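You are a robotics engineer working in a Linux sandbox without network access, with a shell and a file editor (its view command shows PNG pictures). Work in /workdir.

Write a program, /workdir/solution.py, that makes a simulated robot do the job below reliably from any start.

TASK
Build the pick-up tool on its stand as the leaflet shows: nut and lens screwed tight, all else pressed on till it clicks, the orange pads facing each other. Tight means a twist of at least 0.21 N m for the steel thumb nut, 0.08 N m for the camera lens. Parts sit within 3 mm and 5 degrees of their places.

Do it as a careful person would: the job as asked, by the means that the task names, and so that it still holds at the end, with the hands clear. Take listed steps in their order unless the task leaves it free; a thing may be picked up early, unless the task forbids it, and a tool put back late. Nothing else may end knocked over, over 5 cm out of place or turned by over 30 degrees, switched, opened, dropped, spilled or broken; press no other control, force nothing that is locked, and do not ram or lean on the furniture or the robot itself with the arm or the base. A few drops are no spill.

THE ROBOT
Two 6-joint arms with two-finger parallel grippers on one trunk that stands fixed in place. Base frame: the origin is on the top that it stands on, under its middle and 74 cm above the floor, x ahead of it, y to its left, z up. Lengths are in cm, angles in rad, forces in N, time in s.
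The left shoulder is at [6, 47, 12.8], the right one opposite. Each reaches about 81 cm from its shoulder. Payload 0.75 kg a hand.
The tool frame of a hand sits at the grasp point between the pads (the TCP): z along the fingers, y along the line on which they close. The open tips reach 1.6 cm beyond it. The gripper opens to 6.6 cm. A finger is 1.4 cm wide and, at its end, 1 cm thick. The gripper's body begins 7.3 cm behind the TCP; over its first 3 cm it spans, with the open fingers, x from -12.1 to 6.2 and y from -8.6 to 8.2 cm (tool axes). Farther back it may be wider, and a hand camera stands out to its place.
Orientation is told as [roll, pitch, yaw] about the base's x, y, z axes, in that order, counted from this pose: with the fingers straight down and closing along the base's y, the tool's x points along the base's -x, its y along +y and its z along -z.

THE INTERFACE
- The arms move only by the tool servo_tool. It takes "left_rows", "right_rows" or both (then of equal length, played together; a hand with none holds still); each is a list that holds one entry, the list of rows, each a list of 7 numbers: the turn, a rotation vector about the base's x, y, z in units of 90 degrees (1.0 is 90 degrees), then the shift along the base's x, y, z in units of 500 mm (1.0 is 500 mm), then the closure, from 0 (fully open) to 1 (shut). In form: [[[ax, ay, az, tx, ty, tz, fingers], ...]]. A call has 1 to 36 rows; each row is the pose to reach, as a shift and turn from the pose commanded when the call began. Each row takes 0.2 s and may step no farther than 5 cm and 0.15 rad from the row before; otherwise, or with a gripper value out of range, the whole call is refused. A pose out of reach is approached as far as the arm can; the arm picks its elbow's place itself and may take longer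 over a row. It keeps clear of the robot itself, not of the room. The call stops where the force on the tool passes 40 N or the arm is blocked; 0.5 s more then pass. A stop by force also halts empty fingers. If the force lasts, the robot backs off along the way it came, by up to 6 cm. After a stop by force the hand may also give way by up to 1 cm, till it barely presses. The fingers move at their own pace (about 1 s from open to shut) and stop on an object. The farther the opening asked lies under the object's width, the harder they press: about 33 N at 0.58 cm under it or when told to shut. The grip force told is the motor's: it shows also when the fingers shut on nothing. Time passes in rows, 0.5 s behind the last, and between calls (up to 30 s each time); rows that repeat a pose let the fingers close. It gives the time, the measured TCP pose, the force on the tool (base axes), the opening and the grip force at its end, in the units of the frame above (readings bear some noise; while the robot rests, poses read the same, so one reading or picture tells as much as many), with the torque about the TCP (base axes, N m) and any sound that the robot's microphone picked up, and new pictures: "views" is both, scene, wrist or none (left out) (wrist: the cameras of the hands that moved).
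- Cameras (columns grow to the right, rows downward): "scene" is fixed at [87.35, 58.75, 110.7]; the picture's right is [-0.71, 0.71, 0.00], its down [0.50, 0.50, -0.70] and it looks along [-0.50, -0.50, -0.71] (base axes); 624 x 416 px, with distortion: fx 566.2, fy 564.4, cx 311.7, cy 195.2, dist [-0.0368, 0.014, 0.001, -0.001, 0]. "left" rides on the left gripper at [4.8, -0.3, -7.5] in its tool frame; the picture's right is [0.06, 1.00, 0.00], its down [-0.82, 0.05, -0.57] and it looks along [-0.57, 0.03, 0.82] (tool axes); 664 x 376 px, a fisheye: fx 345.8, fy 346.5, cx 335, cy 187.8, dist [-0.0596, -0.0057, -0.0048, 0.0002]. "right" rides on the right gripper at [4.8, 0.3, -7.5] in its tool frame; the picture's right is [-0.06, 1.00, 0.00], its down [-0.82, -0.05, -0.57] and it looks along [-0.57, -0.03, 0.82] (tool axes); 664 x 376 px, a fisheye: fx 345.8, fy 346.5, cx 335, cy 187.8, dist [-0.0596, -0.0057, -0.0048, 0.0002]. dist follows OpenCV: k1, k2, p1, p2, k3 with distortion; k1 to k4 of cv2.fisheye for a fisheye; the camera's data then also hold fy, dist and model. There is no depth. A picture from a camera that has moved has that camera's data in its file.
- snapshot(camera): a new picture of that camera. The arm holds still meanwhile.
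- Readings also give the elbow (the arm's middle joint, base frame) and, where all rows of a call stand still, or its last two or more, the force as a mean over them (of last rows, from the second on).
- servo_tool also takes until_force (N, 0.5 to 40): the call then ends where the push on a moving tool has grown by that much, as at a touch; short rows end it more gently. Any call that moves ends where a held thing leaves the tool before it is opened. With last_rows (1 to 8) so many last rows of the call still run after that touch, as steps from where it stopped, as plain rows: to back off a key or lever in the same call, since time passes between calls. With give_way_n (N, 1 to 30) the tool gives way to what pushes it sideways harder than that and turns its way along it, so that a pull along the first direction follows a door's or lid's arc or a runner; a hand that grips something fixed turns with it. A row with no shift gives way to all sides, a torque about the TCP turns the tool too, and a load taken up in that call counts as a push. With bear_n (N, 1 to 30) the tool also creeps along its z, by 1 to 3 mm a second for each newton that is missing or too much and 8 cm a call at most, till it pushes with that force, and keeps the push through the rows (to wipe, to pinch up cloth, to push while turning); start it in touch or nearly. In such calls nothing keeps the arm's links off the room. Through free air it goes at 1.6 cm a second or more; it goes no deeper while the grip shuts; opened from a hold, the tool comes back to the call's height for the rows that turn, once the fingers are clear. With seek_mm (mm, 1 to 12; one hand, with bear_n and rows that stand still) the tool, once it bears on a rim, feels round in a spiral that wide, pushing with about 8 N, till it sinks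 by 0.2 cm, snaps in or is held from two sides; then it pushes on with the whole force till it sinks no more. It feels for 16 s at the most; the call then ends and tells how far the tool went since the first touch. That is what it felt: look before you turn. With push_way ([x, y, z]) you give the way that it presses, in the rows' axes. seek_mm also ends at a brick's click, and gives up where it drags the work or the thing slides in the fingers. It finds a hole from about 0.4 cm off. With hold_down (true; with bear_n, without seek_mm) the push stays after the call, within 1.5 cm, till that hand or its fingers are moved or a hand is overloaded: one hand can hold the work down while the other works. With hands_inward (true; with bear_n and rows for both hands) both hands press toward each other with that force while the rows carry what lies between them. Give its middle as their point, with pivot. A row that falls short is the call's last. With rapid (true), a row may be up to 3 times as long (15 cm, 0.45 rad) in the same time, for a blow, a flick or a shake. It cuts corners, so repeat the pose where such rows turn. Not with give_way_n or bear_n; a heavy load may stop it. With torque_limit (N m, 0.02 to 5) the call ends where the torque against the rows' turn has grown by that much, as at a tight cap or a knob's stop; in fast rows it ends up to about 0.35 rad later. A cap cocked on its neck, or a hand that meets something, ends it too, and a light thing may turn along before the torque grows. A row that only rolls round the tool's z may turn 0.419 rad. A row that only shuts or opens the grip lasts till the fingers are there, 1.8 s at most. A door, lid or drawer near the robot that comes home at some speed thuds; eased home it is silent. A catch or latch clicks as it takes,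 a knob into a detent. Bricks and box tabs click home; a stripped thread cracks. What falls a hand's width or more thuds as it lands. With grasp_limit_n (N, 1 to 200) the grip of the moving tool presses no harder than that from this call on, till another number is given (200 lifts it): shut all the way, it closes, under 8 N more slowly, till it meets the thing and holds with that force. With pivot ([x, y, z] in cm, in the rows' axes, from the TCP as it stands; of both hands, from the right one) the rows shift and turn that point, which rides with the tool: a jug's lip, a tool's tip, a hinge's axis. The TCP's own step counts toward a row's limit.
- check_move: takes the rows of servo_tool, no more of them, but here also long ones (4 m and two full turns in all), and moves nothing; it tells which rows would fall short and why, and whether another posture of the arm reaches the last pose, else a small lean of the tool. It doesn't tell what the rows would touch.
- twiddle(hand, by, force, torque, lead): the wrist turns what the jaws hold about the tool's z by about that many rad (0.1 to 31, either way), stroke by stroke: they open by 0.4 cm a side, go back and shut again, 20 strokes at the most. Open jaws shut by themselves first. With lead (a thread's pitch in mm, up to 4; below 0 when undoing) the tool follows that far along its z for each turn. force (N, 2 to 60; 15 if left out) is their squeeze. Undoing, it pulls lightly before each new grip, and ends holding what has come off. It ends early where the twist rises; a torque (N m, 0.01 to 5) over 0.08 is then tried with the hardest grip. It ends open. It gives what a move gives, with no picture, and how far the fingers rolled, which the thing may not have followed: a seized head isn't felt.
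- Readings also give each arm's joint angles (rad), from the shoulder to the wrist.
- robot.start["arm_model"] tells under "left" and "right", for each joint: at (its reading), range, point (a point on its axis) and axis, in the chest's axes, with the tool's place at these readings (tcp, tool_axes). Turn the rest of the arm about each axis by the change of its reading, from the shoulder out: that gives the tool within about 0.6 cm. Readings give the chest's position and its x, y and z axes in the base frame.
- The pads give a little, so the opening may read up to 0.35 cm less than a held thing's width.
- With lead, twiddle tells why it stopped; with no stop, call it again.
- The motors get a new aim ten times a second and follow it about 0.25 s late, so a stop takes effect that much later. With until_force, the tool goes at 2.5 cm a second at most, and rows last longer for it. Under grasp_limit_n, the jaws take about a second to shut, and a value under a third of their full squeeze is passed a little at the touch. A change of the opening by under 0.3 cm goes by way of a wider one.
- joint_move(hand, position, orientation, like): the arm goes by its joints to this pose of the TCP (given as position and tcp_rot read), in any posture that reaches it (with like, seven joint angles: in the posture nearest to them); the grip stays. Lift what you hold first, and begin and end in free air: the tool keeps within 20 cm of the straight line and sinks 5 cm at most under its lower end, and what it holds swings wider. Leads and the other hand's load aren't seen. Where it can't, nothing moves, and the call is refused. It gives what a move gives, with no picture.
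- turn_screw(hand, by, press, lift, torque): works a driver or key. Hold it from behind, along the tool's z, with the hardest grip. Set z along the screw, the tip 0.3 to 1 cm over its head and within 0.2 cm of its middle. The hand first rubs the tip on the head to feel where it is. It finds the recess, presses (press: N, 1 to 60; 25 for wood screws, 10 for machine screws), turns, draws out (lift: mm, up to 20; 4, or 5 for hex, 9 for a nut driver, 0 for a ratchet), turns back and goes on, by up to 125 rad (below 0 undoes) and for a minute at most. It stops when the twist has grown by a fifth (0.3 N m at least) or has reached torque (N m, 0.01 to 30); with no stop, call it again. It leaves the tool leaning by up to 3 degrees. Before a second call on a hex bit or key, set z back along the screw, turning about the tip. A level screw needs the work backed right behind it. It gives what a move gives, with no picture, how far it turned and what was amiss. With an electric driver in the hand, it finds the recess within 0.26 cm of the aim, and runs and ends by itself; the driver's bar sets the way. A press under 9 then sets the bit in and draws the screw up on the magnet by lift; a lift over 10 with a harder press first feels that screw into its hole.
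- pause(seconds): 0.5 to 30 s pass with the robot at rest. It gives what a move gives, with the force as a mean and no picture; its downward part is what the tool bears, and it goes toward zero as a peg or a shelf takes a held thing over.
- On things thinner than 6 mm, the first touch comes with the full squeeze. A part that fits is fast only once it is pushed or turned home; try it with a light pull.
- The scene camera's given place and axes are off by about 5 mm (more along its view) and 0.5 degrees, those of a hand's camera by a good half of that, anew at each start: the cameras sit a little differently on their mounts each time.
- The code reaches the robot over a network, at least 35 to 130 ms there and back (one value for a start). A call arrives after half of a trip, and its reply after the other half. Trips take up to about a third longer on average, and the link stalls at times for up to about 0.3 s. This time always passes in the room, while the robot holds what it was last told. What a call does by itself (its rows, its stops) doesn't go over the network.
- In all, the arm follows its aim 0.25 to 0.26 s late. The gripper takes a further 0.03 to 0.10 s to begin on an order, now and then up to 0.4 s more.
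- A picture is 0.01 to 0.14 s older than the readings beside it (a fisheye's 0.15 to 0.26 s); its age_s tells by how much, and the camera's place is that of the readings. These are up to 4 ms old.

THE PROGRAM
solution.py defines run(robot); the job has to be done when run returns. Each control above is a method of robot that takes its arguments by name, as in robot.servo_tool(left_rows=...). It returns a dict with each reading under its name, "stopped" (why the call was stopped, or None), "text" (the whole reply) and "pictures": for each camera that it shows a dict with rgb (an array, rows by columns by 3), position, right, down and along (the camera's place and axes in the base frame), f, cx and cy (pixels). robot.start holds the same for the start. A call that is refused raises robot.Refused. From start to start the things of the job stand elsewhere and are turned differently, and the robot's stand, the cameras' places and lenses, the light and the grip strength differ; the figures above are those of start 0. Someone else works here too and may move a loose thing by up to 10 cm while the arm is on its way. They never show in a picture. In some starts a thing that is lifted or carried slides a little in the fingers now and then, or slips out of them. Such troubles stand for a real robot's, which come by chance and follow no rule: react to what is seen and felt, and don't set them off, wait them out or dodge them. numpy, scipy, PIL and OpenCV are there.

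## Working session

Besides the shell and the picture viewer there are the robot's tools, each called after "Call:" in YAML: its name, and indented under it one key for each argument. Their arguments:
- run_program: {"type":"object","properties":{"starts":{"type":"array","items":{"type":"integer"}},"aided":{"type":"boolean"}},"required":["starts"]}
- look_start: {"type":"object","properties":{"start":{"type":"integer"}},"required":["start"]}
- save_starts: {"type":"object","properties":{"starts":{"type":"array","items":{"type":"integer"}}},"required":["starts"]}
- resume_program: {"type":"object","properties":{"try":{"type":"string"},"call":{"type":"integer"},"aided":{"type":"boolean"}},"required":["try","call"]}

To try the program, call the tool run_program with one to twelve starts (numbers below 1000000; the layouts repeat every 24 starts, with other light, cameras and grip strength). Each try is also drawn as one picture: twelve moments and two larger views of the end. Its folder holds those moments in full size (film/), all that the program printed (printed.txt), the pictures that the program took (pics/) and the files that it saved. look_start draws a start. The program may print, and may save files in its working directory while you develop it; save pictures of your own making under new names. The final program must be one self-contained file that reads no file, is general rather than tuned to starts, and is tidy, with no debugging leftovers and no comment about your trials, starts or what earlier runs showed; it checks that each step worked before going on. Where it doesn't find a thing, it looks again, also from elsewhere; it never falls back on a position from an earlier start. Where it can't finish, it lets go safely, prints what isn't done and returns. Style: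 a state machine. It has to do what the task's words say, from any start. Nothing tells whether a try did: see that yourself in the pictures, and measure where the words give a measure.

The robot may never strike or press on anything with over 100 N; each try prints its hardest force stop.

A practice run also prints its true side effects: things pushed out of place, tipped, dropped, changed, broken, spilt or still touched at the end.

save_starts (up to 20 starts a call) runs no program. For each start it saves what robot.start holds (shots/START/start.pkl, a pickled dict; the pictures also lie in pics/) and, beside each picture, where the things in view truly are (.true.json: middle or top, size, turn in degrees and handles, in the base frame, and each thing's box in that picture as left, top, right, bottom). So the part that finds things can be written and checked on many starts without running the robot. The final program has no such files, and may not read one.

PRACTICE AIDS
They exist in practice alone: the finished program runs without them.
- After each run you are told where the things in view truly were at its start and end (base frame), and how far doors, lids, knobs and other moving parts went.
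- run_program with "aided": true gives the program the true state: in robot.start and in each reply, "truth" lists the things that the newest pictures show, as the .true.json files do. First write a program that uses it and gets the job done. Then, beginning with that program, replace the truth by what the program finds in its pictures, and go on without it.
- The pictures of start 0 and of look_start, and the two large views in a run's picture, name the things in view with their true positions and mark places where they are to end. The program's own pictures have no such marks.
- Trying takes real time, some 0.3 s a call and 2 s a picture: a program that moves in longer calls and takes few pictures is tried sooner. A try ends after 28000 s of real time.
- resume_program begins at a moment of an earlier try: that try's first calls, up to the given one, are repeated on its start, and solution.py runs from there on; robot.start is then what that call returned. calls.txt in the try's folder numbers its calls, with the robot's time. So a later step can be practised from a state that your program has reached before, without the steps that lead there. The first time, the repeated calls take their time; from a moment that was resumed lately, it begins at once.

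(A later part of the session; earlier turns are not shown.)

```bash
cd /workdir; cat src/j_job.py
```

```text
# ----------------------------------------------------------------------------------------
# The job, as a state machine
# ----------------------------------------------------------------------------------------

Step = namedtuple("Step", "kind base place")
STEPS = [
    Step("plate", "stand", flat(0, 0, STAND_TOP)),
    Step("nut", "stand", flat(0, 0, STAND_TOP + 2.4)),
    Step("blue coupling", "plate", flat(0.8, -3.8, 0.8)),
    Step("red coupling", "plate", flat(-2.6, -3.8, 0.8)),
    Step("vacuum block", "plate", flat(6.2, 3.3, 0.8)),
    Step("gripper body", "plate", flat(6.2, -1.8, 0.8)),
    Step("camera", "plate", flat(-6.6, 0, 0.8)),
    Step("lens", "camera", flat(0, 0, 4.45)),
    Step("cup", "vacuum block", flat(-1.6, 0, 5.45)),
    Step("cup", "vacuum block", flat(1.6, 0, 5.45)),
    Step("finger", "gripper body", flat(-1.6, 0, 4.05)),
    Step("finger", "gripper body", flat(1.6, 0, 4.05, np.pi)),
    Step("ring light", "lens", flat(0, 0, 2.05)),
    Step("diffuser", "ring light", flat(0, 0, 0.9)),
]

State = Enum("State", "SURVEY SEARCH CHOOSE PICK SET_DOWN INSERT CHECK PRESS TIGHTEN RESEAT RECOVER PARK END")


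class Job:
    """Each state is a method that does its work and gives the next state; any trouble leads to RECOVER."""

    MOST_TROUBLES, MOST_TRIES, MOST_RESEATS = 16, 5, 14
    SQUEEZES = (6, 9, 14, HARD)

    def __init__(self, robot):
        self.cell = Cell(robot)
        self.mounted, self.spots, self.reseats = [], [], []
        self.plan = self.home = self.handled = None
        self.troubles = self.moves = self.tries = self.pushes = self.snaps = 0
        self.surveyed = self.tight = False

    def run(self, state=State.SURVEY):
        while state is not State.END:
            try:
                state = getattr(self, state.name.lower())()
            except (Trouble, self.cell.robot.Refused) as trouble:
                print(f"Trouble: {trouble}.")
                self.troubles += 1
                state = State.RECOVER if self.troubles < self.MOST_TROUBLES + 4 else State.END
        left = [step.kind for step in STEPS[len(self.mounted):]]
        if left:
            print("Not mounted:", ", ".join(left))
        if self.unclipped() > 0:
            print("Not all the mounted parts are clicked in.")
        elif not left:
            print("The tool is built.")

    def unclipped(self):
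        """How many of the mounted parts have come unclipped, by the sounds that were heard."""
        return sum(clicks(part.kind) for part in self.mounted) - sum(arm.snaps - arm.pops for arm in self.cell.arms)

    def is_fast(self):
        """Whether the part in work has been turned tight or has clicked, if it needs to."""
        kind = self.plan.part.kind
        return self.tight if kind in THREADS else not clicks(kind) or self.plan.arm.snaps > self.snaps

    def lose(self, part):
        """Gives up the belief on where a part is, so that it will be searched for."""
        if part in self.cell.things:
            self.cell.drop(part)
            self.spots.append(part.at[:3, 3] * (1, 1, 0))

    def survey(self):
        self.cell.survey()
        self.surveyed = True
        return State.SEARCH

    def search(self):
        self.plan, spots, self.spots = None, self.spots, []
        needed = [kind for step in STEPS[len(self.mounted):][:1] for kind in (step.kind, step.base)]
        self.cell.search(needed, spots)
        if needed and not (self.loose_parts() and self.cell.all_of(needed[1])):
            print("Not found:", ", ".join(self.cell.missing()))
            return State.PARK
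        return State.CHOOSE

    def loose_parts(self):
        """The parts at hand for the next step."""
        return [part for part in self.cell.all_of(STEPS[len(self.mounted)].kind) if part not in self.mounted]

    def seat(self, ahead=0):
        step = STEPS[len(self.mounted) + ahead]
        return Seat(self.cell.all_of(step.base)[0], step.place)

    def plan_for(self, part, ahead=0):
        return Planner(self.cell, part).mounting(self.seat(ahead), 5 + 8 * self.moves)

    def sequel_cost(self, plan):
        """The cost of mounting the other part of a pair after the one of this plan."""
        part = plan.part
        at, part.at = part.at, self.seat().at()
        sequel = self.plan_for(next(other for other in self.loose_parts() if other is not part), 1)
        part.at = at
        return sequel.cost if sequel else 99

    def as_built(self, count):
        """Stand-ins for the parts of the first steps, in the places that they are to have."""
        things = self.cell.all_of("stand")
        for step in STEPS[:count]:
            base = next(thing for thing in things if thing.kind == step.base)
            things.append(Thing(step.kind, base.at @ step.place, base))
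        return things[1:]

    def rescue(self):
        """A plan to move a part from where the tool, as it grows, would keep the hands off it; if there is one."""
        cell = self.cell
        for kind, count in {step.kind: count for count, step in enumerate(STEPS) if count}.items():
            for part in (part for part in cell.all_of(kind) if gap(part, cell.all_of("stand")[0]) < 6):
                later, planner = Planner(cell, part, cell.obstacles(more=self.as_built(count))).gripping(), Planner(cell, part)
                cost = later.cost if later else np.inf
                now = planner.gripping() if cost > 11 else None
                if now and now.cost < cost - 4 and (plan := planner.moving()):
                    return plan
        return None

    def clearing(self, part):
        """A plan to move the loose part that most keeps the hands off this one; if that would help."""
        cell = self.cell
        loose = [thing for thing in cell.things if thing.kind in HANDLING and thing not in (part, *self.mounted)]
        plan = loose and Planner(cell, part, cell.obstacles(*loose)).gripping()
        if not plan or Planner(cell, part).gripping():
            return None
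        hand = apply(part.at @ plan.grip, hand_points(plan.width + 1.2))
        return Planner(cell, min(loose, key=lambda thing: Obstacles([thing], cell.surroundings).room(hand))).moving()

    def choose(self):
        self.plan = None
        if self.unclipped() <= 0:
            self.reseats = []
        elif len(self.reseats) < self.MOST_RESEATS:
            return State.RESEAT
        if len(self.mounted) == len(STEPS) or self.troubles >= self.MOST_TROUBLES:
            return State.PARK
        self.plan = self.rescue() if not self.mounted and self.moves < 4 else None
        if self.plan:
            return State.PICK
        parts = self.loose_parts()
        plans = list(filter(None, map(self.plan_for, parts))) or list(filter(None, [self.clearing(parts[0])]))
        if not plans:
            self.troubles += 3
            for part in parts:
                self.lose(part)
            raise Trouble(f"no hand can get at the {parts[0].kind}")
        self.plan = priced(plans, self.sequel_cost)[0] if len(plans) > 1 else plans[0]
        return State.PICK

    def pick(self):
        self.handled = self.plan.part
        self.handled.base = None
        if self.handled.kind == "plate" and self.plan.seat.base:
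            self.cell.preview(self.plan)
        self.cell.grasp(self.plan, self.handled.merit - 0.07 - 0.04 * min(self.troubles, 4))
        self.home, self.tries = Seat(None, self.handled.at), 0
        self.cell.lift(self.plan)
        return State.INSERT if self.plan.seat.base else State.SET_DOWN

    def set_down(self):
        self.cell.set_down(self.plan.arm, self.plan.seat)
        self.lose(self.plan.part)
        self.troubles, self.moves = self.troubles + 1, self.moves + 1
        return State.SEARCH

    def insert(self):
        """Each further try with the same grip aims a little to another side of the seat."""
        cell, arm, part, seat = self.cell, self.plan.arm, self.plan.part, self.plan.seat
        self.pushes, self.snaps, self.tight = 0, arm.snaps, False
        aside = turn(Z * 2.4 * self.troubles) @ X * 0.13 * (self.tries > 0)
        cell.insert(arm, Seat(seat.base, seat.place @ pose(aside)))
        cell.withdraw(arm, cell.let_go(arm, seat, resting_height(part.kind)))
        return State.CHECK

    def check(self):
        """A part that sits in its place is made fast if it is not yet; any other is taken up anew."""
        part, fast = self.plan.part, self.is_fast()
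        height, least = (0.3, 0.25) if fast else (HANDLING[part.kind].inside + 0.1, GOOD_FIT)
        if fast:
            self.cell.rest_on(part, self.plan.seat)
        if not self.cell.sits(self.plan.arm, part, self.plan.seat, height, least) or not fast and self.pushes == 2:
            print(f"Trouble: the {part.kind} does not sit in its place.")
            self.troubles, part.base = self.troubles + 2, None
            if part.support < GOOD_FIT:
                self.lose(part)
            return State.SEARCH
        if not fast:
            return State.TIGHTEN if part.kind in THREADS else State.PRESS
        self.cell.rest_on(part, self.plan.seat)
        self.mounted.append(part)
        self.troubles, self.moves, self.cell.failed = 0, 0, []
        return State.SEARCH

    def press(self):
        self.pushes += 1
        self.cell.push_home(self.plan.arm, self.plan.part)
        return State.CHECK

    def tighten(self):
        self.cell.screw(self.plan.arm, self.plan.part, self.plan.seat)
        self.tight = True
        return State.CHECK

    def reseat(self):
        """Tries the clipped parts in turn with ever firmer grips, first the lowest under the part that was handled last."""
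        clipped, stack = [part for part in self.mounted if clicks(part.kind)], self.handled.stack()

        def rank(part):
            unlikely = 2.5 * (len(part.stack()) > 3) if part in stack else 4 + max(0, gap(part, self.handled))
            return unlikely + self.reseats.count(part)

        part = min(clipped, key=rank)
        squeeze = HARD if part.kind in STIFF else self.SQUEEZES[self.reseats.count(part) % len(self.SQUEEZES)]
        self.reseats.append(part)
        planner = Planner(self.cell, part)
        overhung = any(other.kind == "ring light" and part in other.stack()[:-1] for other in clipped)
        plan = planner.ducking() if overhung else planner.gripping()
        if plan and self.cell.reseat(plan, squeeze):
            self.reseats[-1] = None
        return State.CHOOSE

    def recover(self):
        cell, plan = self.cell, self.plan
        for arm in cell.arms:
            cell.back_off(arm)
        if plan and plan.arm.held:
            self.tries += 1
            if self.tries >= self.MOST_TRIES or self.troubles >= self.MOST_TROUBLES or 0 < plan.part.support < HELD_FIT:
                self.plan = plan._replace(seat=self.home)
                cell.failed.append((plan.arm, self.home.at() @ plan.grip))
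            return State.INSERT if self.plan.seat.base else State.SET_DOWN
        if self.troubles >= self.MOST_TROUBLES:
            return State.PARK
        if plan and plan.part in cell.things:
            if plan.part.base:
                return State.CHECK
            cell.failed.append((plan.arm, plan.part.at @ plan.grip))
            self.lose(plan.part)
        return State.SEARCH if self.surveyed else State.SURVEY

    def park(self):
        for arm in self.cell.arms:
            self.cell.park(arm)
        return State.END


def run(robot):
    Job(robot).run()
```

```bash
cd /workdir; cp -r src src_bak13; cat src/i_cell.py
```

```text
# ----------------------------------------------------------------------------------------
# The skills of the hands
# ----------------------------------------------------------------------------------------

TOUCH, GENTLE, HARD = 2, 3.5, 200
STIFF = ("blue coupling", "red coupling", "ring light")
LOOKOUTS = [(22, 10, 40), (18, 26, 40), (22, 34, -40), (18, 18, -140)]


def resting_height(kind):
    """How far above its seat a part is let go."""
    return THREADS[kind].start if kind in THREADS else 0.0


def clicks(kind):
    return kind != "plate" and kind not in THREADS


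class Cell(World):
    def __init__(self, robot):
        super().__init__(robot)
        self.failed = []

    def travel(self, arm, goal):
        self.make_way(arm)
        self.go(arm, goal)

    def make_way(self, arm):
        for other in self.arms:
            if other is not arm:
                self.park(other)

    def park(self, arm):
        goal = downward(28, 40 * arm.sign, 22, 0)
        if np.linalg.norm((arm.tool - goal)[:3, 3]) > 3:
            self.go(arm, goal)

    def go(self, arm, goal):
        path = next(filter(arm.can_follow, routes(arm, within_reach(arm, goal), self.obstacles())), None)
        if path is None:
            raise Trouble(f"the {arm.side} hand has no way there")
        if not arm.follow(path, holds=2):
            raise Trouble(f"the {arm.side} arm stopped on its way")
        if np.abs(arm.aim - arm.q).max() > 0.06:
            arm.sag = np.clip(arm.sag, -0.02, 0.02)
            arm.reset_aim()
            arm.glide(within_reach(arm, goal), 0.5, holds=2)

    def allowed(self, arm, tool, slack=0.0):
        """Whether the robot's guard against meeting itself lets the arm come down to a pose, and so far round it."""
        self.make_way(arm)
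        around = [arm.joints(flat(*(slack * turn(Z * angle) @ (1, 0, -0.7))) @ tool) for angle in QUARTERS if slack]
        nearly = within_reach(arm, above(tool, 3 * leans_back(tool)))
        for via in ([], [downward(26, 20 * arm.sign, 22, 0)]):
            stops = [within_reach(arm, raised(end, max(0, 20 - end[2, 3]))) for end in (arm.tool, *via, nearly)]
            path = arm.paced(arm.q, [arm.joints(stop) for stop in stops], 2) + arm.line(nearly, 2, stops[-1]) + arm.line(tool, 1, nearly)
            if arm.can_follow(path, around):
                return True
        return False

    # Looking

    def lookouts(self, sweep):
        """Poses from which the hands' cameras see the whole bench; each sweep looks from elsewhere."""
        for arm in self.arms:
            for x, y, yaw in LOOKOUTS[::arm.sign]:
                yield arm, downward(x + 2 * sweep, (y - 4 * sweep) * arm.sign, 26 - 2 * sweep,
                                    (yaw + (0, -35, 25)[sweep]) * arm.sign * DEG, 22 * DEG)

    def survey(self):
        shots, sighted = [], set()
        for arm, goal in self.lookouts(0):
            self.travel(arm, goal)
            view = arm.look()
            if arm not in sighted and sight_fingers(arm, view):
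                sighted.add(arm)
            self.discover(arm, view)
            shots.append(Shot(arm, arm.q, view))
        self.prune()
        self.surroundings = Surroundings(shots, self.things + self.fixtures[:1], self.fixtures[1:])
        self.follow_up(shots)
        self.surroundings = Surroundings(shots, self.things + self.fixtures[:1], self.fixtures[1:])

    def look_at(self, spot, distance, leans=(20, 8, -6), unlike=None):
        """Takes a picture of a spot with the hand that gets there most easily, from elsewhere than another shot."""
        obstacles, choices = self.obstacles(), []
        for arm, yaw, lean, back in product(self.arms, ROUND[::2], leans, (0, 7)):
            tool = downward(0, 0, 0, yaw, lean * DEG)
            tool[:3, 3] = spot - apply(tool, arm.mount[:3, 3] + (distance + back) * np.array([-0.34, 0, 0.94]))
            cost, eye = hand_cost(arm, tool, FULL_OPENING, obstacles), apply(tool, arm.mount[:3, 3])
            hand = apply(tool, hand_points(FULL_OPENING))
            if cost < 12 and min(self.surroundings.room(hand), obstacles.room(hand)) > 2:
                cost += back / 2 + (leans[0] - lean) / 15 + np.abs(arm.joints(tool) - arm.q).max() / 2
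                cost += 6 * (obstacles.room(np.linspace(spot, eye, 16)[2:]) < 0.5)
                cost += max(0, 12 - np.linalg.norm(eye - unlike.camera()[:3, 3])) / 3 if unlike else 0
                choices.append((cost, arm, tool))
        for _, arm, tool in sorted(choices, key=lambda choice: choice[0])[:16]:
            if self.allowed(arm, tool):
                arm.set_jaws(FULL_OPENING)
                self.travel(arm, tool)
                return [self.observe(arm)]
        return []

    def inspect(self, spot, distance, hints, least):
        """Looks at a spot from above and aslant, and notes the missing things that both pictures bear out."""
        for shot in self.look_at(spot, distance):
            scan = self.scan(shot)
            guesses = scan.reweigh(hints, 8, 0.5) + scan.guesses(self.missing(), least - 0.15)
            guesses = [guess for guess in guesses if guess[0] > least - 0.07 and near(guess, spot) and self.vacant(*guess[1:])]
            for other in self.look_at(spot, distance, (-14, -2, 10), shot) if guesses else ():
                guesses = [((first[0] + second[0]) / 2, *first[1:]) for first, second in zip(guesses, self.scan(other).reweigh(guesses, 3, 0.2))]
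            for merit, kind, at in distinct(guesses, least):
                if self.vacant(kind, at):
                    self.add(kind, at, resting_doubt(at, 2, 4, 0.25, 0.15)).merit = min(merit, SURE)

    def follow_up(self, shots, least=SURE - 0.03):
        """Takes a close look at whatever the pictures hint at of the missing things, however they lie."""
        hints, tried = [hint for shot in shots for hint in self.scan(shot).guesses(self.missing(), least - 0.15)], []
        for hint in distinct(hints, 0):
            _, kind, at = hint
            if len(tried) < 2 + len(shots) // 2 and self.vacant(kind, at) and not any(near(hint, spot) for spot in tried):
                tried.append(apply(at, SHAPES[kind].middle))
                close = sorted((hint for hint in hints if near(hint, tried[-1])), key=lambda hint: -hint[0])
                self.inspect(tried[-1], 19 + SHAPES[kind].radius, close[:4], least)

    def search(self, kinds, spots):
        """Looks about the spots for whatever is missing, then all over the bench while one of these kinds is.

        Each sweep is content with a fainter likeness.
        """
        for spot in spots:
            if self.missing():
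                self.follow_up(self.look_at(spot, 30))
        for sweep in range(3):
            shots = []
            for arm, goal in self.lookouts(sweep):
                if set(kinds) & set(self.missing()) and self.allowed(arm, goal):
                    self.travel(arm, goal)
                    shots.append(self.observe(arm))
                    self.follow_up(shots[-1:], SURE + 0.05)
            if set(kinds) & set(self.missing()):
                self.follow_up(shots, SURE - 0.07 * (sweep + 1))

    # Picking and putting

    def clearance(self, part, tool):
        """How far the jaws must rise from a pose to be clear of a part."""
        return top_of(part.shape, part.at) - apply(tool, jaw_points(2))[:, 2].min()

    def overhead(self, tool, least, room=1.5):
        """The hand lifted from a pose by at least so much, and till it has this room to open wide among the things."""
        obstacles = self.obstacles()
        poses = [above(tool, least + more) for more in range(12)]
        return next((at for at in poses if obstacles.room(apply(at, jaw_points(FULL_OPENING))) > room), poses[-1])

    def preview(self, plan):
        """Sights a seat with the empty hand, from where it will later hold a part that hides the seat."""
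        plan.arm.set_jaws(FULL_OPENING)
        for height in (6, 2):
            self.travel(plan.arm, plan.seat.at(HANDLING[plan.part.kind].entry + height) @ plan.grip)
            self.observe(plan.arm)

    def grasp(self, plan, least, squeeze=HARD):
        """Brings the open jaws round a part, making sure on the way that it is still there, and shuts them."""
        arm, part = plan.arm, plan.part
        clear = self.clearance(part, part.at @ plan.grip)
        arm.set_jaws(FULL_OPENING)
        self.travel(arm, self.overhead(part.at @ plan.grip, clear + 4, 2.7))
        if self.merit(self.observe(arm, [part]), part) < least:
            raise Trouble(f"the {part.kind} is not where it was")
        arm.grip(plan.width + 1.2)
        arm.glide(above(part.at @ plan.grip, clear + 0.7), 0.8, holds=2)
        if self.merit(self.observe(arm), part) < least - 0.3:
            raise Trouble(f"the {part.kind} is not where it was")
        arm.glide(part.at @ plan.grip, 0.25)
        if arm.reply["stopped"] or np.linalg.norm(arm.miss(part.at @ plan.grip)) > 0.55:
            raise Trouble(f"the hand did not get down to the {part.kind}")
        arm.grip(0, grasp_limit_n=squeeze)
        if abs(arm.opening - plan.width + 0.1) > 0.45:
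            raise Trouble(f"the grip on the {part.kind} failed")

    def lift(self, plan):
        arm, part = plan.arm, plan.part
        part.at = inverse(arm.tool) @ part.at
        part.at[1, 3] -= (part.at @ plan.grip)[1, 3]
        part.holder, part.base, arm.held, arm.width = arm, None, part, arm.opening
        carry = adjoint(inverse(part.at))
        self.belief.reset(part, carry @ spread([0.7, 1.5, 1], [0.12, 0.05, 0.12]) @ carry.T)
        arm.glide((above if leans_back(arm.tool) else raised)(arm.tool, 3), 0.8)

    def holding(self, arm, seat, height=0.0):
        """The hand's pose that has the held part at a height above its seat."""
        return seat.at(height) @ inverse(arm.held.at)

    def height(self, arm, seat):
        return -arm.miss(self.holding(arm, seat))[2]

    def set_down(self, arm, seat):
        """Puts the held part on the bench."""
        self.travel(arm, self.holding(arm, seat, 3))
        self.observe(arm)
        arm.hover(self.holding(arm, seat), 0.8)
        arm.sink(self.holding(arm, seat, -0.3), 0.6)
        self.withdraw(arm, self.let_go(arm, seat))

    def insert(self, arm, seat):
        """Puts the held part on its counterpart and presses it as far as the grip allows.

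        A part that goes on another that is only clipped in is held gently: when it snaps home out of a
        hard grip, it jerks the other loose.
        """
        part, snaps = arm.held, arm.snaps
        how, delicate = HANDLING[part.kind], seat.base.kind not in ("stand", "plate")
        level = how.entry - 0.7 if part.kind == "plate" else resting_height(part.kind) - 0.15
        self.travel(arm, self.holding(arm, seat, how.entry + 3))
        if delicate:
            arm.grip(0, grasp_limit_n=GENTLE)
        self.observe(arm)
        arm.hover(self.holding(arm, seat, level), how.entry - level + 1.1)
        self.observe(arm)
        arm.sink(self.holding(arm, seat, level), how.entry - level - 0.15)
        if part.kind == "plate" and self.height(arm, seat) < how.entry - 0.3:
            arm.glide(self.holding(arm, seat), 0.12)
            arm.sink(self.holding(arm, seat, 0.1), how.entry)
        elif clicks(part.kind) and not delicate and arm.snaps == snaps and self.height(arm, seat) < how.entry + 0.2:
            arm.press(self.holding(arm, seat, -0.3), 18)
        if arm.snaps == snaps:
            self.observe(arm)
            miss = arm.miss(self.holding(arm, seat))
            if -miss[2] > how.inside or np.hypot(*miss[:2]) > 0.25 or clicks(part.kind) and not how.pressing:
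                raise Trouble(f"the {part.kind} does not go in")

    def let_go(self, arm, seat, height=0.0):
        """Opens the jaws a little, leaving the held part at a height above its seat; gives the part."""
        part = arm.part_with()
        self.rest_on(part, seat, height)
        arm.grip(arm.opening + 1.1)
        return part

    def rest_on(self, part, seat, height=0.0):
        if seat.base:
            part.at = seat.at(height) @ flat(0, 0, 0, yaw_of(inverse(seat.at()) @ part.at) * (symmetry(part.kind) > 4))
        part.base = seat.base
        self.belief.reset(part, spread(1, 0.1))

    def withdraw(self, arm, part):
        arm.glide(self.overhead(arm.tool, self.clearance(part, arm.tool) + 1.5), 0.7, holds=2)

    def push_home(self, arm, part):
        """Presses with the fingertips on top of a part that is below them."""
        snaps = arm.snaps
        arm.grip(HANDLING[part.kind].pressing)
        lowest_edge = (0.25 + np.clip(-4 * arm.tool[2, 0], -0.6, 0.6), 0, TIP)
        goal = arm.reaching(apply(part.at, Z * part.shape.high[2]), lowest_edge)
        arm.hover(goal, 1.0)
        arm.sink(raised(goal, -0.5), 0.5)
        if arm.snaps == snaps:
            arm.press(raised(goal, -0.9), 21)
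        arm.rise(2.5)
        arm.glide(self.overhead(goal, 2.5), 0.7)
        arm.grip(FULL_OPENING)

    def sits(self, arm, part, seat, height, least):
        """Whether the hand's camera shows a part on its seat, or no more than a height above it, with the least support."""
        tall = part.shape.high[2]
        for rise in (0, 4):
            if rise:
                arm.glide(within_reach(arm, above(arm.tool, rise)), holds=2)
            shot = self.observe(arm, [part])
            off = inverse(seat.at()) @ part.at
            top = apply(off, Z * tall) - Z * tall
            if (np.hypot(*top[:2]) < 0.25 + 0.04 * tall and top[2] < height and tilt_of(off) < (4 + 16 / part.shape.radius) * DEG
                    and (part.support > least or self.merit(shot, part) > 0.7)):
                return True
        return False

    def back_off(self, arm):
        """Frees a hand from whatever it has met; a part that it carries stays in it."""
        if arm.closure > 0.95:
            arm.grip(0 if arm.held else arm.opening + 1.1, grasp_limit_n=HARD)
        if arm.tool[2, 3] < 18:
            arm.glide(within_reach(arm, (raised if arm.held else above)(arm.tool, 4)), 0.5, holds=2)

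    def reseat(self, plan, squeeze):
        """Holds a mounted part and slides the hand down on it; true if it clicked."""
        arm, snaps = plan.arm, plan.arm.snaps
        self.grasp(plan, 0.5, squeeze)
        goal = raised(arm.tool, -0.35)
        if arm.snaps == snaps:
            arm.sink(goal, 1)
        if arm.snaps == snaps and squeeze == HARD:
            arm.press(raised(goal, -0.4), 18)
        arm.grip(plan.width + 1.2)
        self.withdraw(arm, plan.part)
        return arm.snaps > snaps

    # Screwing

    def stroke_range(self, arm, part):
        """Between which angles the wrist can roll round a part that stands between the open jaws."""
        obstacles = self.obstacles(part)

        def crowding(q):
            tool = arm.tool_at(q)
            return hand_cost(arm, tool, arm.opening, obstacles) - min(strain(arm, tool), 99)

        for most in (3, 1, 0.3, np.inf):
            ends = []
            for step in np.outer((-0.1, 0.1), np.eye(6)[5]):
                q = arm.q
                while crowding(q + step) < most:
                    q = q + step
                ends.append(q)
            if ends[1][5] - ends[0][5] > 1.2 and arm.can_follow(arm.paced(arm.q, ends)):
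                return max(ends[0][5], -2.8), min(ends[1][5], 2.8)
        raise Trouble(f"the hand has no room to turn the {part.kind}")

    def wind_back(self, arm, part, angle):
        """Rolls the open jaws to an angle and lets them down round a part, so that the arm will follow its thread."""
        lifted = arm.aim + arm.nudge(Z * 1.5)
        roll = np.eye(6)[5] * (angle - arm.aim[5])
        arm.play([lifted, lifted + roll, arm.aim + arm.nudge(Z * 0.4) + roll])
        if not arm.sink(arm.reaching(apply(part.at, Z * HANDLING[part.kind].tips))):
            raise Trouble(f"the hand did not get down to the {part.kind}")

    def stroke(self, arm, angle, rows, squeeze, twist):
        """Grips a part, turns it clockwise under a light push and eases off; gives the angle and whether it resisted."""
        rest, start = arm.aim, arm.q[5]
        arm.grip(0, grasp_limit_n=TOUCH)
        arm.ramp(rest + arm.load(-Z * 7), 2, 0, grasp_limit_n=squeeze)
        arm.roll(angle, rows, torque_limit=twist)
        resisted, angle = "torque" in (arm.reply["stopped"] or ""), arm.q[5] - start
        arm.ramp(np.r_[rest[:5], arm.q[5]], 1, 0)
        return angle, resisted

    def screw(self, arm, part, seat):
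        """Turns a part that stands below the open jaws till it resists the full twist twice running."""
        thread, opening = THREADS[part.kind], arm.opening
        length, twists = 2 * np.pi * thread.start / thread.pitch, thread.tight
        upright = downward(*apply(part.at, Z * (HANDLING[part.kind].tips + TIP)), yaw_of(arm.tool @ pose(rotation=DOWN)))
        arm.hover(upright, 0.4)
        low, high = self.stroke_range(arm, part)
        turned, resistances = 0.0, 0
        while turned < length + 20:
            part.at = seat.at(max(0, thread.start * (1 - turned / length)))
            self.wind_back(arm, part, low)
            if resistances or turned > length + 5:
                angle, resisted = self.stroke(arm, 1.0, 25, thread.hard, twists[0])
                if not resisted and turned > length:
                    twists = twists[1:] or twists
            else:
                angle, resisted = self.stroke(arm, high - low, 1, thread.squeeze, thread.snug)
            arm.grip(opening)
            turned, resistances = turned + max(angle, 0.5), (resistances + 1) * resisted
            if resistances == 3:
                part.at = seat.at()
                return self.withdraw(arm, part)
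        raise Trouble(f"the {part.kind} does not get tight")
```

```bash
cd /workdir; cat src/a_base.py src/g_measure.py src/i_world.py
```

```text
from collections import namedtuple
from enum import Enum
from functools import cache
from itertools import product

import cv2
import numpy as np
from numpy.lib.stride_tricks import sliding_window_view
from scipy.linalg import block_diag
from scipy.ndimage import distance_transform_edt
from scipy.spatial.transform import Rotation

# ----------------------------------------------------------------------------------------
# Poses (4x4 matrices, cm) and twists (turn, shift)
# ----------------------------------------------------------------------------------------

DEG = np.pi / 180
X, Y, Z = np.eye(3)
DOWN = np.diag([-1.0, 1.0, -1.0])


def turn(vector):
    return cv2.Rodrigues(np.asarray(vector, float))[0]


def turn_vector(matrix):
    return Rotation.from_matrix(matrix).as_rotvec()


def pose(position=(0, 0, 0), rotation=None):
    out = np.eye(4)
    out[:3, 3] = position
    if rotation is not None:
        out[:3, :3] = rotation
    return out


def flat(x, y, z=0.0, yaw=0.0):
    return pose((x, y, z), turn(Z * yaw))


def inverse(p):
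    return pose(-p[:3, :3].T @ p[:3, 3], p[:3, :3].T)


def apply(p, points):
    return np.asarray(points, float) @ p[:3, :3].T + p[:3, 3]


def moved(p, twist):
    """The pose after a twist given in its own axes."""
    return p @ pose(twist[3:], turn(twist[:3]))


def twist_between(a, b):
    d = inverse(a) @ b
    return np.r_[turn_vector(d[:3, :3]), d[:3, 3]]


def adjoint(p):
    """Carries a twist from the axes of p into the axes that p is given in."""
    out = np.zeros((6, 6))
    out[:3, :3] = out[3:, 3:] = p[:3, :3]
    out[3:, :3] = np.cross(p[:3, 3], p[:3, :3].T).T
    return out


def yaw_of(p):
    return np.arctan2(p[1, 0], p[0, 0])


def wrap(angle, period=2 * np.pi):
    return (angle + period / 2) % period - period / 2


def unit(v):
    return v / (np.linalg.norm(v, axis=-1, keepdims=True) + 1e-12)


def spaced(start, end, pitch):
    return np.linspace(start, end, int(np.ceil((end - start) / pitch)) + 1)


def spread(turns_deg, shifts):
    """Covariance of a twist from its standard deviations."""
    return np.diag(np.r_[np.ones(3) * turns_deg * DEG, np.ones(3) * shifts] ** 2)
# ----------------------------------------------------------------------------------------
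# Measuring with a hand's camera
# ----------------------------------------------------------------------------------------


def model_doubt(shape, seen_at):
    """What a fit may be off by however many edge points agree."""
    middle = pose((shape.low + shape.high) / 2)
    ray = inverse(seen_at @ middle)[:3, 3]
    distance, ray = np.linalg.norm(ray), unit(ray)
    pixel = distance / 346
    share = (0.3 * pixel + 0.008) / (shape.high - shape.low).max()
    shifts = np.eye(3) * (0.25 * pixel + 0.005) ** 2 + np.outer(ray, ray) * (distance * share) ** 2
    return adjoint(middle) @ block_diag(np.eye(3) * (1.5 * share) ** 2, shifts) @ adjoint(middle).T


def in_view(view, shape, seen_at):
    """The share of a shape's bounding box that the picture shows."""
    grid = np.stack(np.meshgrid(*np.linspace(shape.low, shape.high, 4).T), -1).reshape(-1, 3)
    return sample(view.clear, view.lens.project(apply(seen_at, grid)), cv2.INTER_NEAREST).mean()


def try_fit(arm, view, thing, others=(), extra_doubt=0, change=None):
    guess, jacobians = arm.sight(thing)
    doubt = arm.belief.doubt(jacobians) + model_doubt(thing.shape, guess) + extra_doubt
    by_twist = pixel_jacobian(arm.lens, guess, np.array([(thing.shape.low + thing.shape.high) / 2]))[0]
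    reach = 3 * np.sqrt(np.linalg.eigvalsh(by_twist @ doubt @ by_twist.T)[-1])
    hiders = [(other.shape, arm.sight(other)[0]) for other in others if other is not thing]
    start = None if change is None else inverse(arm.mount) @ change @ thing.at
    return Fit(view, thing.shape, guess, doubt, min(reach, 45) * (reach > 4), hiders,
               thing.holder is None and thing.base is None, start, (arm.tool @ arm.mount @ guess)[2, :3])


def take_in(arm, thing, fit):
    guess, jacobians = arm.sight(thing)
    soften = np.linalg.inv(np.eye(6) + fit.information @ model_doubt(thing.shape, guess))
    pull = fit.information @ twist_between(guess, fit.seen_at) + fit.pull
    arm.belief.learn(jacobians, soften @ fit.information, soften @ pull)


FINGER_EDGES = np.array([[(0.91, 0, 1.5), (-0.09, 0, 1.5)], [(-0.09, 0, 1.5), (-0.86, 0, -3.0)],
                         [(1.75, 1.08, -2.0), (0.91, 0.06, 1.5)]])


def sight_fingers(arm, view):
    """Finds how the camera sits on the hand from the outline of the open fingers; true if it matched."""
    ends = np.vstack([FINGER_EDGES + (0, arm.opening / 2, 0), (FINGER_EDGES + (0, arm.opening / 2, 0))[:, ::-1] * (1, -1, 1)])
    share = np.linspace(0.12, 0.88, 14)[:, None, None]
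    points = (ends[:, 0] + share * (ends[:, 1] - ends[:, 0])).reshape(-1, 3)
    along = np.tile(ends[:, 1] - ends[:, 0], (len(share), 1))
    dark = cv2.GaussianBlur(np.minimum(view.image.mean(2), 105), (0, 0), 0.6)
    seen_at = guess = inverse(arm.mount)
    jacobians = {arm: np.hstack([np.zeros((6, 12)), -adjoint(arm.mount)])}
    prior = np.linalg.inv(4 * arm.belief.doubt(jacobians))
    for reach in (24, 16, 10, 6, 4, 2, 2):
        pixels = arm.lens.project(apply(seen_at, points))
        normals = unit(arm.lens.project(apply(seen_at, points + 0.01 * along)) - pixels)[:, ::-1] * (1, -1)
        offsets = np.arange(-reach, reach + 0.1, 0.25)
        at = pixels[:, None] + normals[:, None] * offsets[:, None]
        step = sample(dark, at - 0.7 * normals[:, None]) - sample(dark, at + 0.7 * normals[:, None])
        miss, sharp = offsets[step.argmax(1)], step.max(1) > 7
        jacobian = np.einsum("nk,nkj->nj", normals, pixel_jacobian(arm.lens, seen_at, points))
        scaled = jacobian.T * sharp / (1 + (miss / (0.4 * reach)) ** 2)
        information = scaled @ jacobian
        seen_at = moved(seen_at, np.linalg.solve(information + prior, scaled @ miss + prior @ twist_between(seen_at, guess)))
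    if np.mean(sharp & (np.abs(miss) < 0.8)) < 0.8:
        return False
    information = np.linalg.solve(np.eye(6) + information @ spread(0.6, 0.04), information)
    arm.belief.learn(jacobians, information, information @ twist_between(guess, seen_at))
    return True


GOOD_FIT, HELD_FIT = 0.45, 0.33


def resting_doubt(at, tilt, yaw, shift, height):
    """The covariance of a thing's pose from its standard deviations about and along the base's axes."""
    carry = adjoint(pose((0, 0, 0), at[:3, :3].T))
    return carry @ spread([tilt, tilt, yaw], [shift, shift, height]) @ carry.T


def looseness(thing):
    """How far a thing may have slid in the jaws, or been nudged where it stands."""
    if thing.holder is None:
        return resting_doubt(thing.at, *((4, 2, 0.15, 0.25) if thing.base else (0.3, 4, 0.3, 0.03)))
    carry = adjoint(inverse(thing.at))
    return carry @ spread([1, 7, 2], [0.35, 0.04, 0.35]) @ carry.T


def track(arm, view, thing, others, loose=None):
    """Refines the belief on a thing that should be in view; gives the share of its edges that were found."""
    fit, good = try_fit(arm, view, thing, others), HELD_FIT if thing.holder else GOOD_FIT
    if loose is not None:
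        wide = try_fit(arm, view, thing, others, loose)
        if thing.holder and max(fit.support, wide.support) < good + 0.05:
            loose = 6 * loose
            changes = [pose(Z * slide, turn((0, pitch * DEG, spin * DEG))) for slide in (-0.6, 0, 0.6, 1.2) for pitch in (0, -12, 12)
                       for spin in (range(-24, 25, 8) if thing.kind == "plate" else [0])]
            wide = max((try_fit(arm, view, thing, others, loose, change) for change in changes), key=lambda fit: fit.support)
        if wide.support > max(fit.support + 0.04, good + 0.05):
            arm.belief.evolve(thing, np.ones(6), loose)
            fit = wide
    if fit.support > good and fit.count > 8:
        take_in(arm, thing, fit)
    return fit.support
# ----------------------------------------------------------------------------------------
# What stands where
# ----------------------------------------------------------------------------------------

STOCK = {kind: 1 for kind in [*HANDLING, "stand", "rest"]} | {"cup": 2, "finger": 2}


class Shot(namedtuple("Shot", "arm q view")):
    """A view, and the joint readings at which it was taken."""

    def camera(self):
        return self.arm.tool_at(self.q) @ self.arm.mount


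class Surroundings:
    """Where the bench should show and does not, something is taken to stand like a board that leans away."""

    CELLS = np.dstack(np.meshgrid(np.arange(-40.0, 90), np.arange(-80.0, 80), 0.0))
    SLOPE, TOP = 1.8, 28.0

    def __init__(self, shots=(), things=(), arm_bases=()):
        seen, bench = np.zeros((2, *self.CELLS.shape[:2]), bool)
        for shot in shots:
            view = shot.view
            pixels = view.lens.project(apply(inverse(shot.camera()), self.CELLS))
            plain = np.linalg.norm(tint(cv2.GaussianBlur(view.image, (0, 0), 1.5)) * (0.35, 1, 1), axis=2) < 0.13
            plain = sample(plain * view.clear, pixels, cv2.INTER_NEAREST)
            bench |= cv2.morphologyEx(plain, cv2.MORPH_OPEN, np.ones((3, 3))) > 0
            seen |= cv2.erode(sample(view.clear, pixels, cv2.INTER_NEAREST), np.ones((5, 5))) > 0
        bench |= self.covered(things, 1.2)
        nearest = tuple(distance_transform_edt(~(seen | bench), return_distances=False, return_indices=True))
        hidden = cv2.morphologyEx((seen & ~bench)[nearest].astype(np.uint8), cv2.MORPH_OPEN, np.ones((7, 7))) > 0
        board = hidden & ~self.covered(arm_bases, 4)
        self.inland, self.beside = self.distances(hidden), self.distances(board)
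        self.before = cv2.erode(self.distances(board, (30, 1)), np.ones((13, 1)))

    def covered(self, things, margin):
        cells = np.zeros(self.CELLS.shape[:2], bool)
        for shape, at in (thing.footprint() for thing in things):
            cells |= shape.distance(apply(inverse(at), self.CELLS.reshape(-1, 3))).reshape(cells.shape) < margin
        return cells

    @staticmethod
    def distances(area, pitch=1):
        """How far each cell is from an area; below zero inside it."""
        signed = distance_transform_edt(~area, pitch) - distance_transform_edt(area, pitch) if area.any() else 99.0 + area
        return signed.astype(np.float32)

    def value(self, field, points):
        return sample(field, points[..., :2] - self.CELLS[0, 0, :2])

    def inland_at(self, points):
        return self.value(self.inland, points)

    def room(self, points):
        over = np.maximum(self.value(self.before, points) + points[:, 2] / self.SLOPE, points[:, 2] - self.TOP)
        return np.maximum(self.value(self.beside, points), over).min()


class World:
    def __init__(self, robot):
        self.robot, self.belief = robot, Belief()
        self.arms = [Arm(robot, side, self.belief) for side in ("left", "right")]
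        self.fixtures = [Thing("pole", flat(0, 0))] + [Thing("arm base", flat(*arm.shoulder[:2])) for arm in self.arms]
        self.things, self.surroundings = [], Surroundings()

    def all_of(self, kind):
        return [thing for thing in self.things if thing.kind == kind]

    def missing(self):
        return [kind for kind, count in STOCK.items() if len(self.all_of(kind)) < count]

    def add(self, kind, at, doubt):
        thing = Thing(kind, at)
        self.things.append(thing)
        self.belief.reset(thing, doubt)
        return thing

    def drop(self, thing):
        self.things.remove(thing)
        self.belief.forget(thing)

    def discover(self, arm, view):
        """Notes each upright thing that a view shows, as one seen before or as a new one."""
        scan = Scan(view, arm.tool @ arm.mount, self.surroundings)
        sightings = distinct(scan.guesses(STOCK, SURE, calibrated=False), SURE)
        for merit, kind, at in sorted(sightings, key=lambda s: (not self.all_of(s[1]), STOCK[s[1]], -s[0])):
            seen_at = inverse(scan.camera) @ at
            fits = [(*self.compare(arm, thing, seen_at), thing) for thing in self.all_of(kind)]
            surprise, start, thing = min(fits, key=lambda entry: entry[0], default=(np.inf, seen_at, None))
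            if surprise > 20:
                at, start = arm.tool @ arm.mount @ seen_at, seen_at
                eye = (arm.tool @ arm.mount)[:3, 3]
                foot = eye + (at[:3, 3] - eye) * eye[2] / (eye[2] - at[2, 3])
                thing = self.add(kind, flat(*foot[:2], 0, yaw_of(at)), spread([0.1, 0.1, 20], [4, 4, 0.02 + 0.4 * (kind == "finger")]))
            guess, jacobians = arm.sight(thing)
            fit = Fit(view, thing.shape, guess, self.belief.doubt(jacobians) + model_doubt(thing.shape, guess), on_table=True, start=start)
            thing.evidence += merit - 1.05
            if fit.support > GOOD_FIT - 0.1:
                take_in(arm, thing, fit)

    def compare(self, arm, thing, seen_at):
        """How surprising it would be that a sighting is of this thing, and the sighting turned as the thing is."""
        guess, jacobians = arm.sight(thing)
        angle = yaw_of(inverse(seen_at) @ guess)
        seen_at = seen_at @ flat(0, 0, 0, angle - wrap(angle, 2 * np.pi / symmetry(thing.kind)))
        miss = twist_between(guess, seen_at)
        ray = inverse(guess)[:3, 3]
        doubt = self.belief.doubt(jacobians) + spread(12, 0.15) + block_diag(np.zeros((3, 3)), np.outer(ray, ray) * 0.03 ** 2)
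        return miss @ np.linalg.solve(doubt, miss), seen_at

    def prune(self):
        """Keeps the things that were seen well, and of each kind no more than there are."""
        kept = []
        for thing in sorted(self.things, key=lambda thing: -thing.evidence):
            if (thing.evidence < 0.25 or sum(other.kind == thing.kind for other in kept) >= STOCK[thing.kind]
                    or any(overlap(thing.shape, thing.at, other.shape, other.at) for other in kept + self.fixtures)):
                self.drop(thing)
            else:
                kept.append(thing)

    def scan(self, shot, but=None):
        """A scan of a picture in which the known things are accounted for."""
        arm, q, view = shot
        scan = Scan(view, shot.camera(), self.surroundings)
        for thing in self.things + self.fixtures:
            if thing is not but and thing.holder in (None, arm):
                scan.explain(thing.shape, arm.tool_at(q) @ thing.at if thing.holder else thing.at)
        return scan

    def obstacles(self, *but, more=()):
        standing = [thing for thing in self.things if thing.holder is None and thing not in but]
        return Obstacles([*self.fixtures, *standing, *more], self.surroundings)

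    def vacant(self, kind, at):
        """Whether a thing of this kind is missing, and no other stands in this place."""
        return kind in self.missing() and not any(overlap(SHAPES[kind], at, other.shape, other.at)
                                                  for other in self.things + self.fixtures if other.holder is None)

    def observe(self, arm, loose=()):
        """Takes a picture and refines the belief on the things near by."""
        view = arm.look()
        for thing in self.things:
            thing.support = 0.0
        seen = [(thing, arm.sight(thing)[0]) for thing in self.things if thing.holder in (None, arm)]
        seen = [(thing, np.linalg.norm(at[:3, 3])) for thing, at in seen
                if in_view(view, thing.shape, at) > (0.05 if thing.holder or thing.kind == "plate" else 0.3)]
        for thing, distance in sorted(seen, key=lambda s: (s[0].holder is None, -s[0].shape.radius)):
            if distance < 36:
                near = [other for other, _ in seen if other.holder or not thing.holder and gap(other, thing) < 6]
                thing.support = track(arm, view, thing, near, looseness(thing) if thing.holder or thing in loose else None)
        return Shot(arm, arm.q, view)

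    def merit(self, shot, thing):
        """How well a picture bears out that a thing stands where it is believed to."""
        return self.scan(shot, thing).weigh(thing.shape, thing.at, resting_doubt(thing.at, 0.5, 1, 0.08, 0.08))[0]
```

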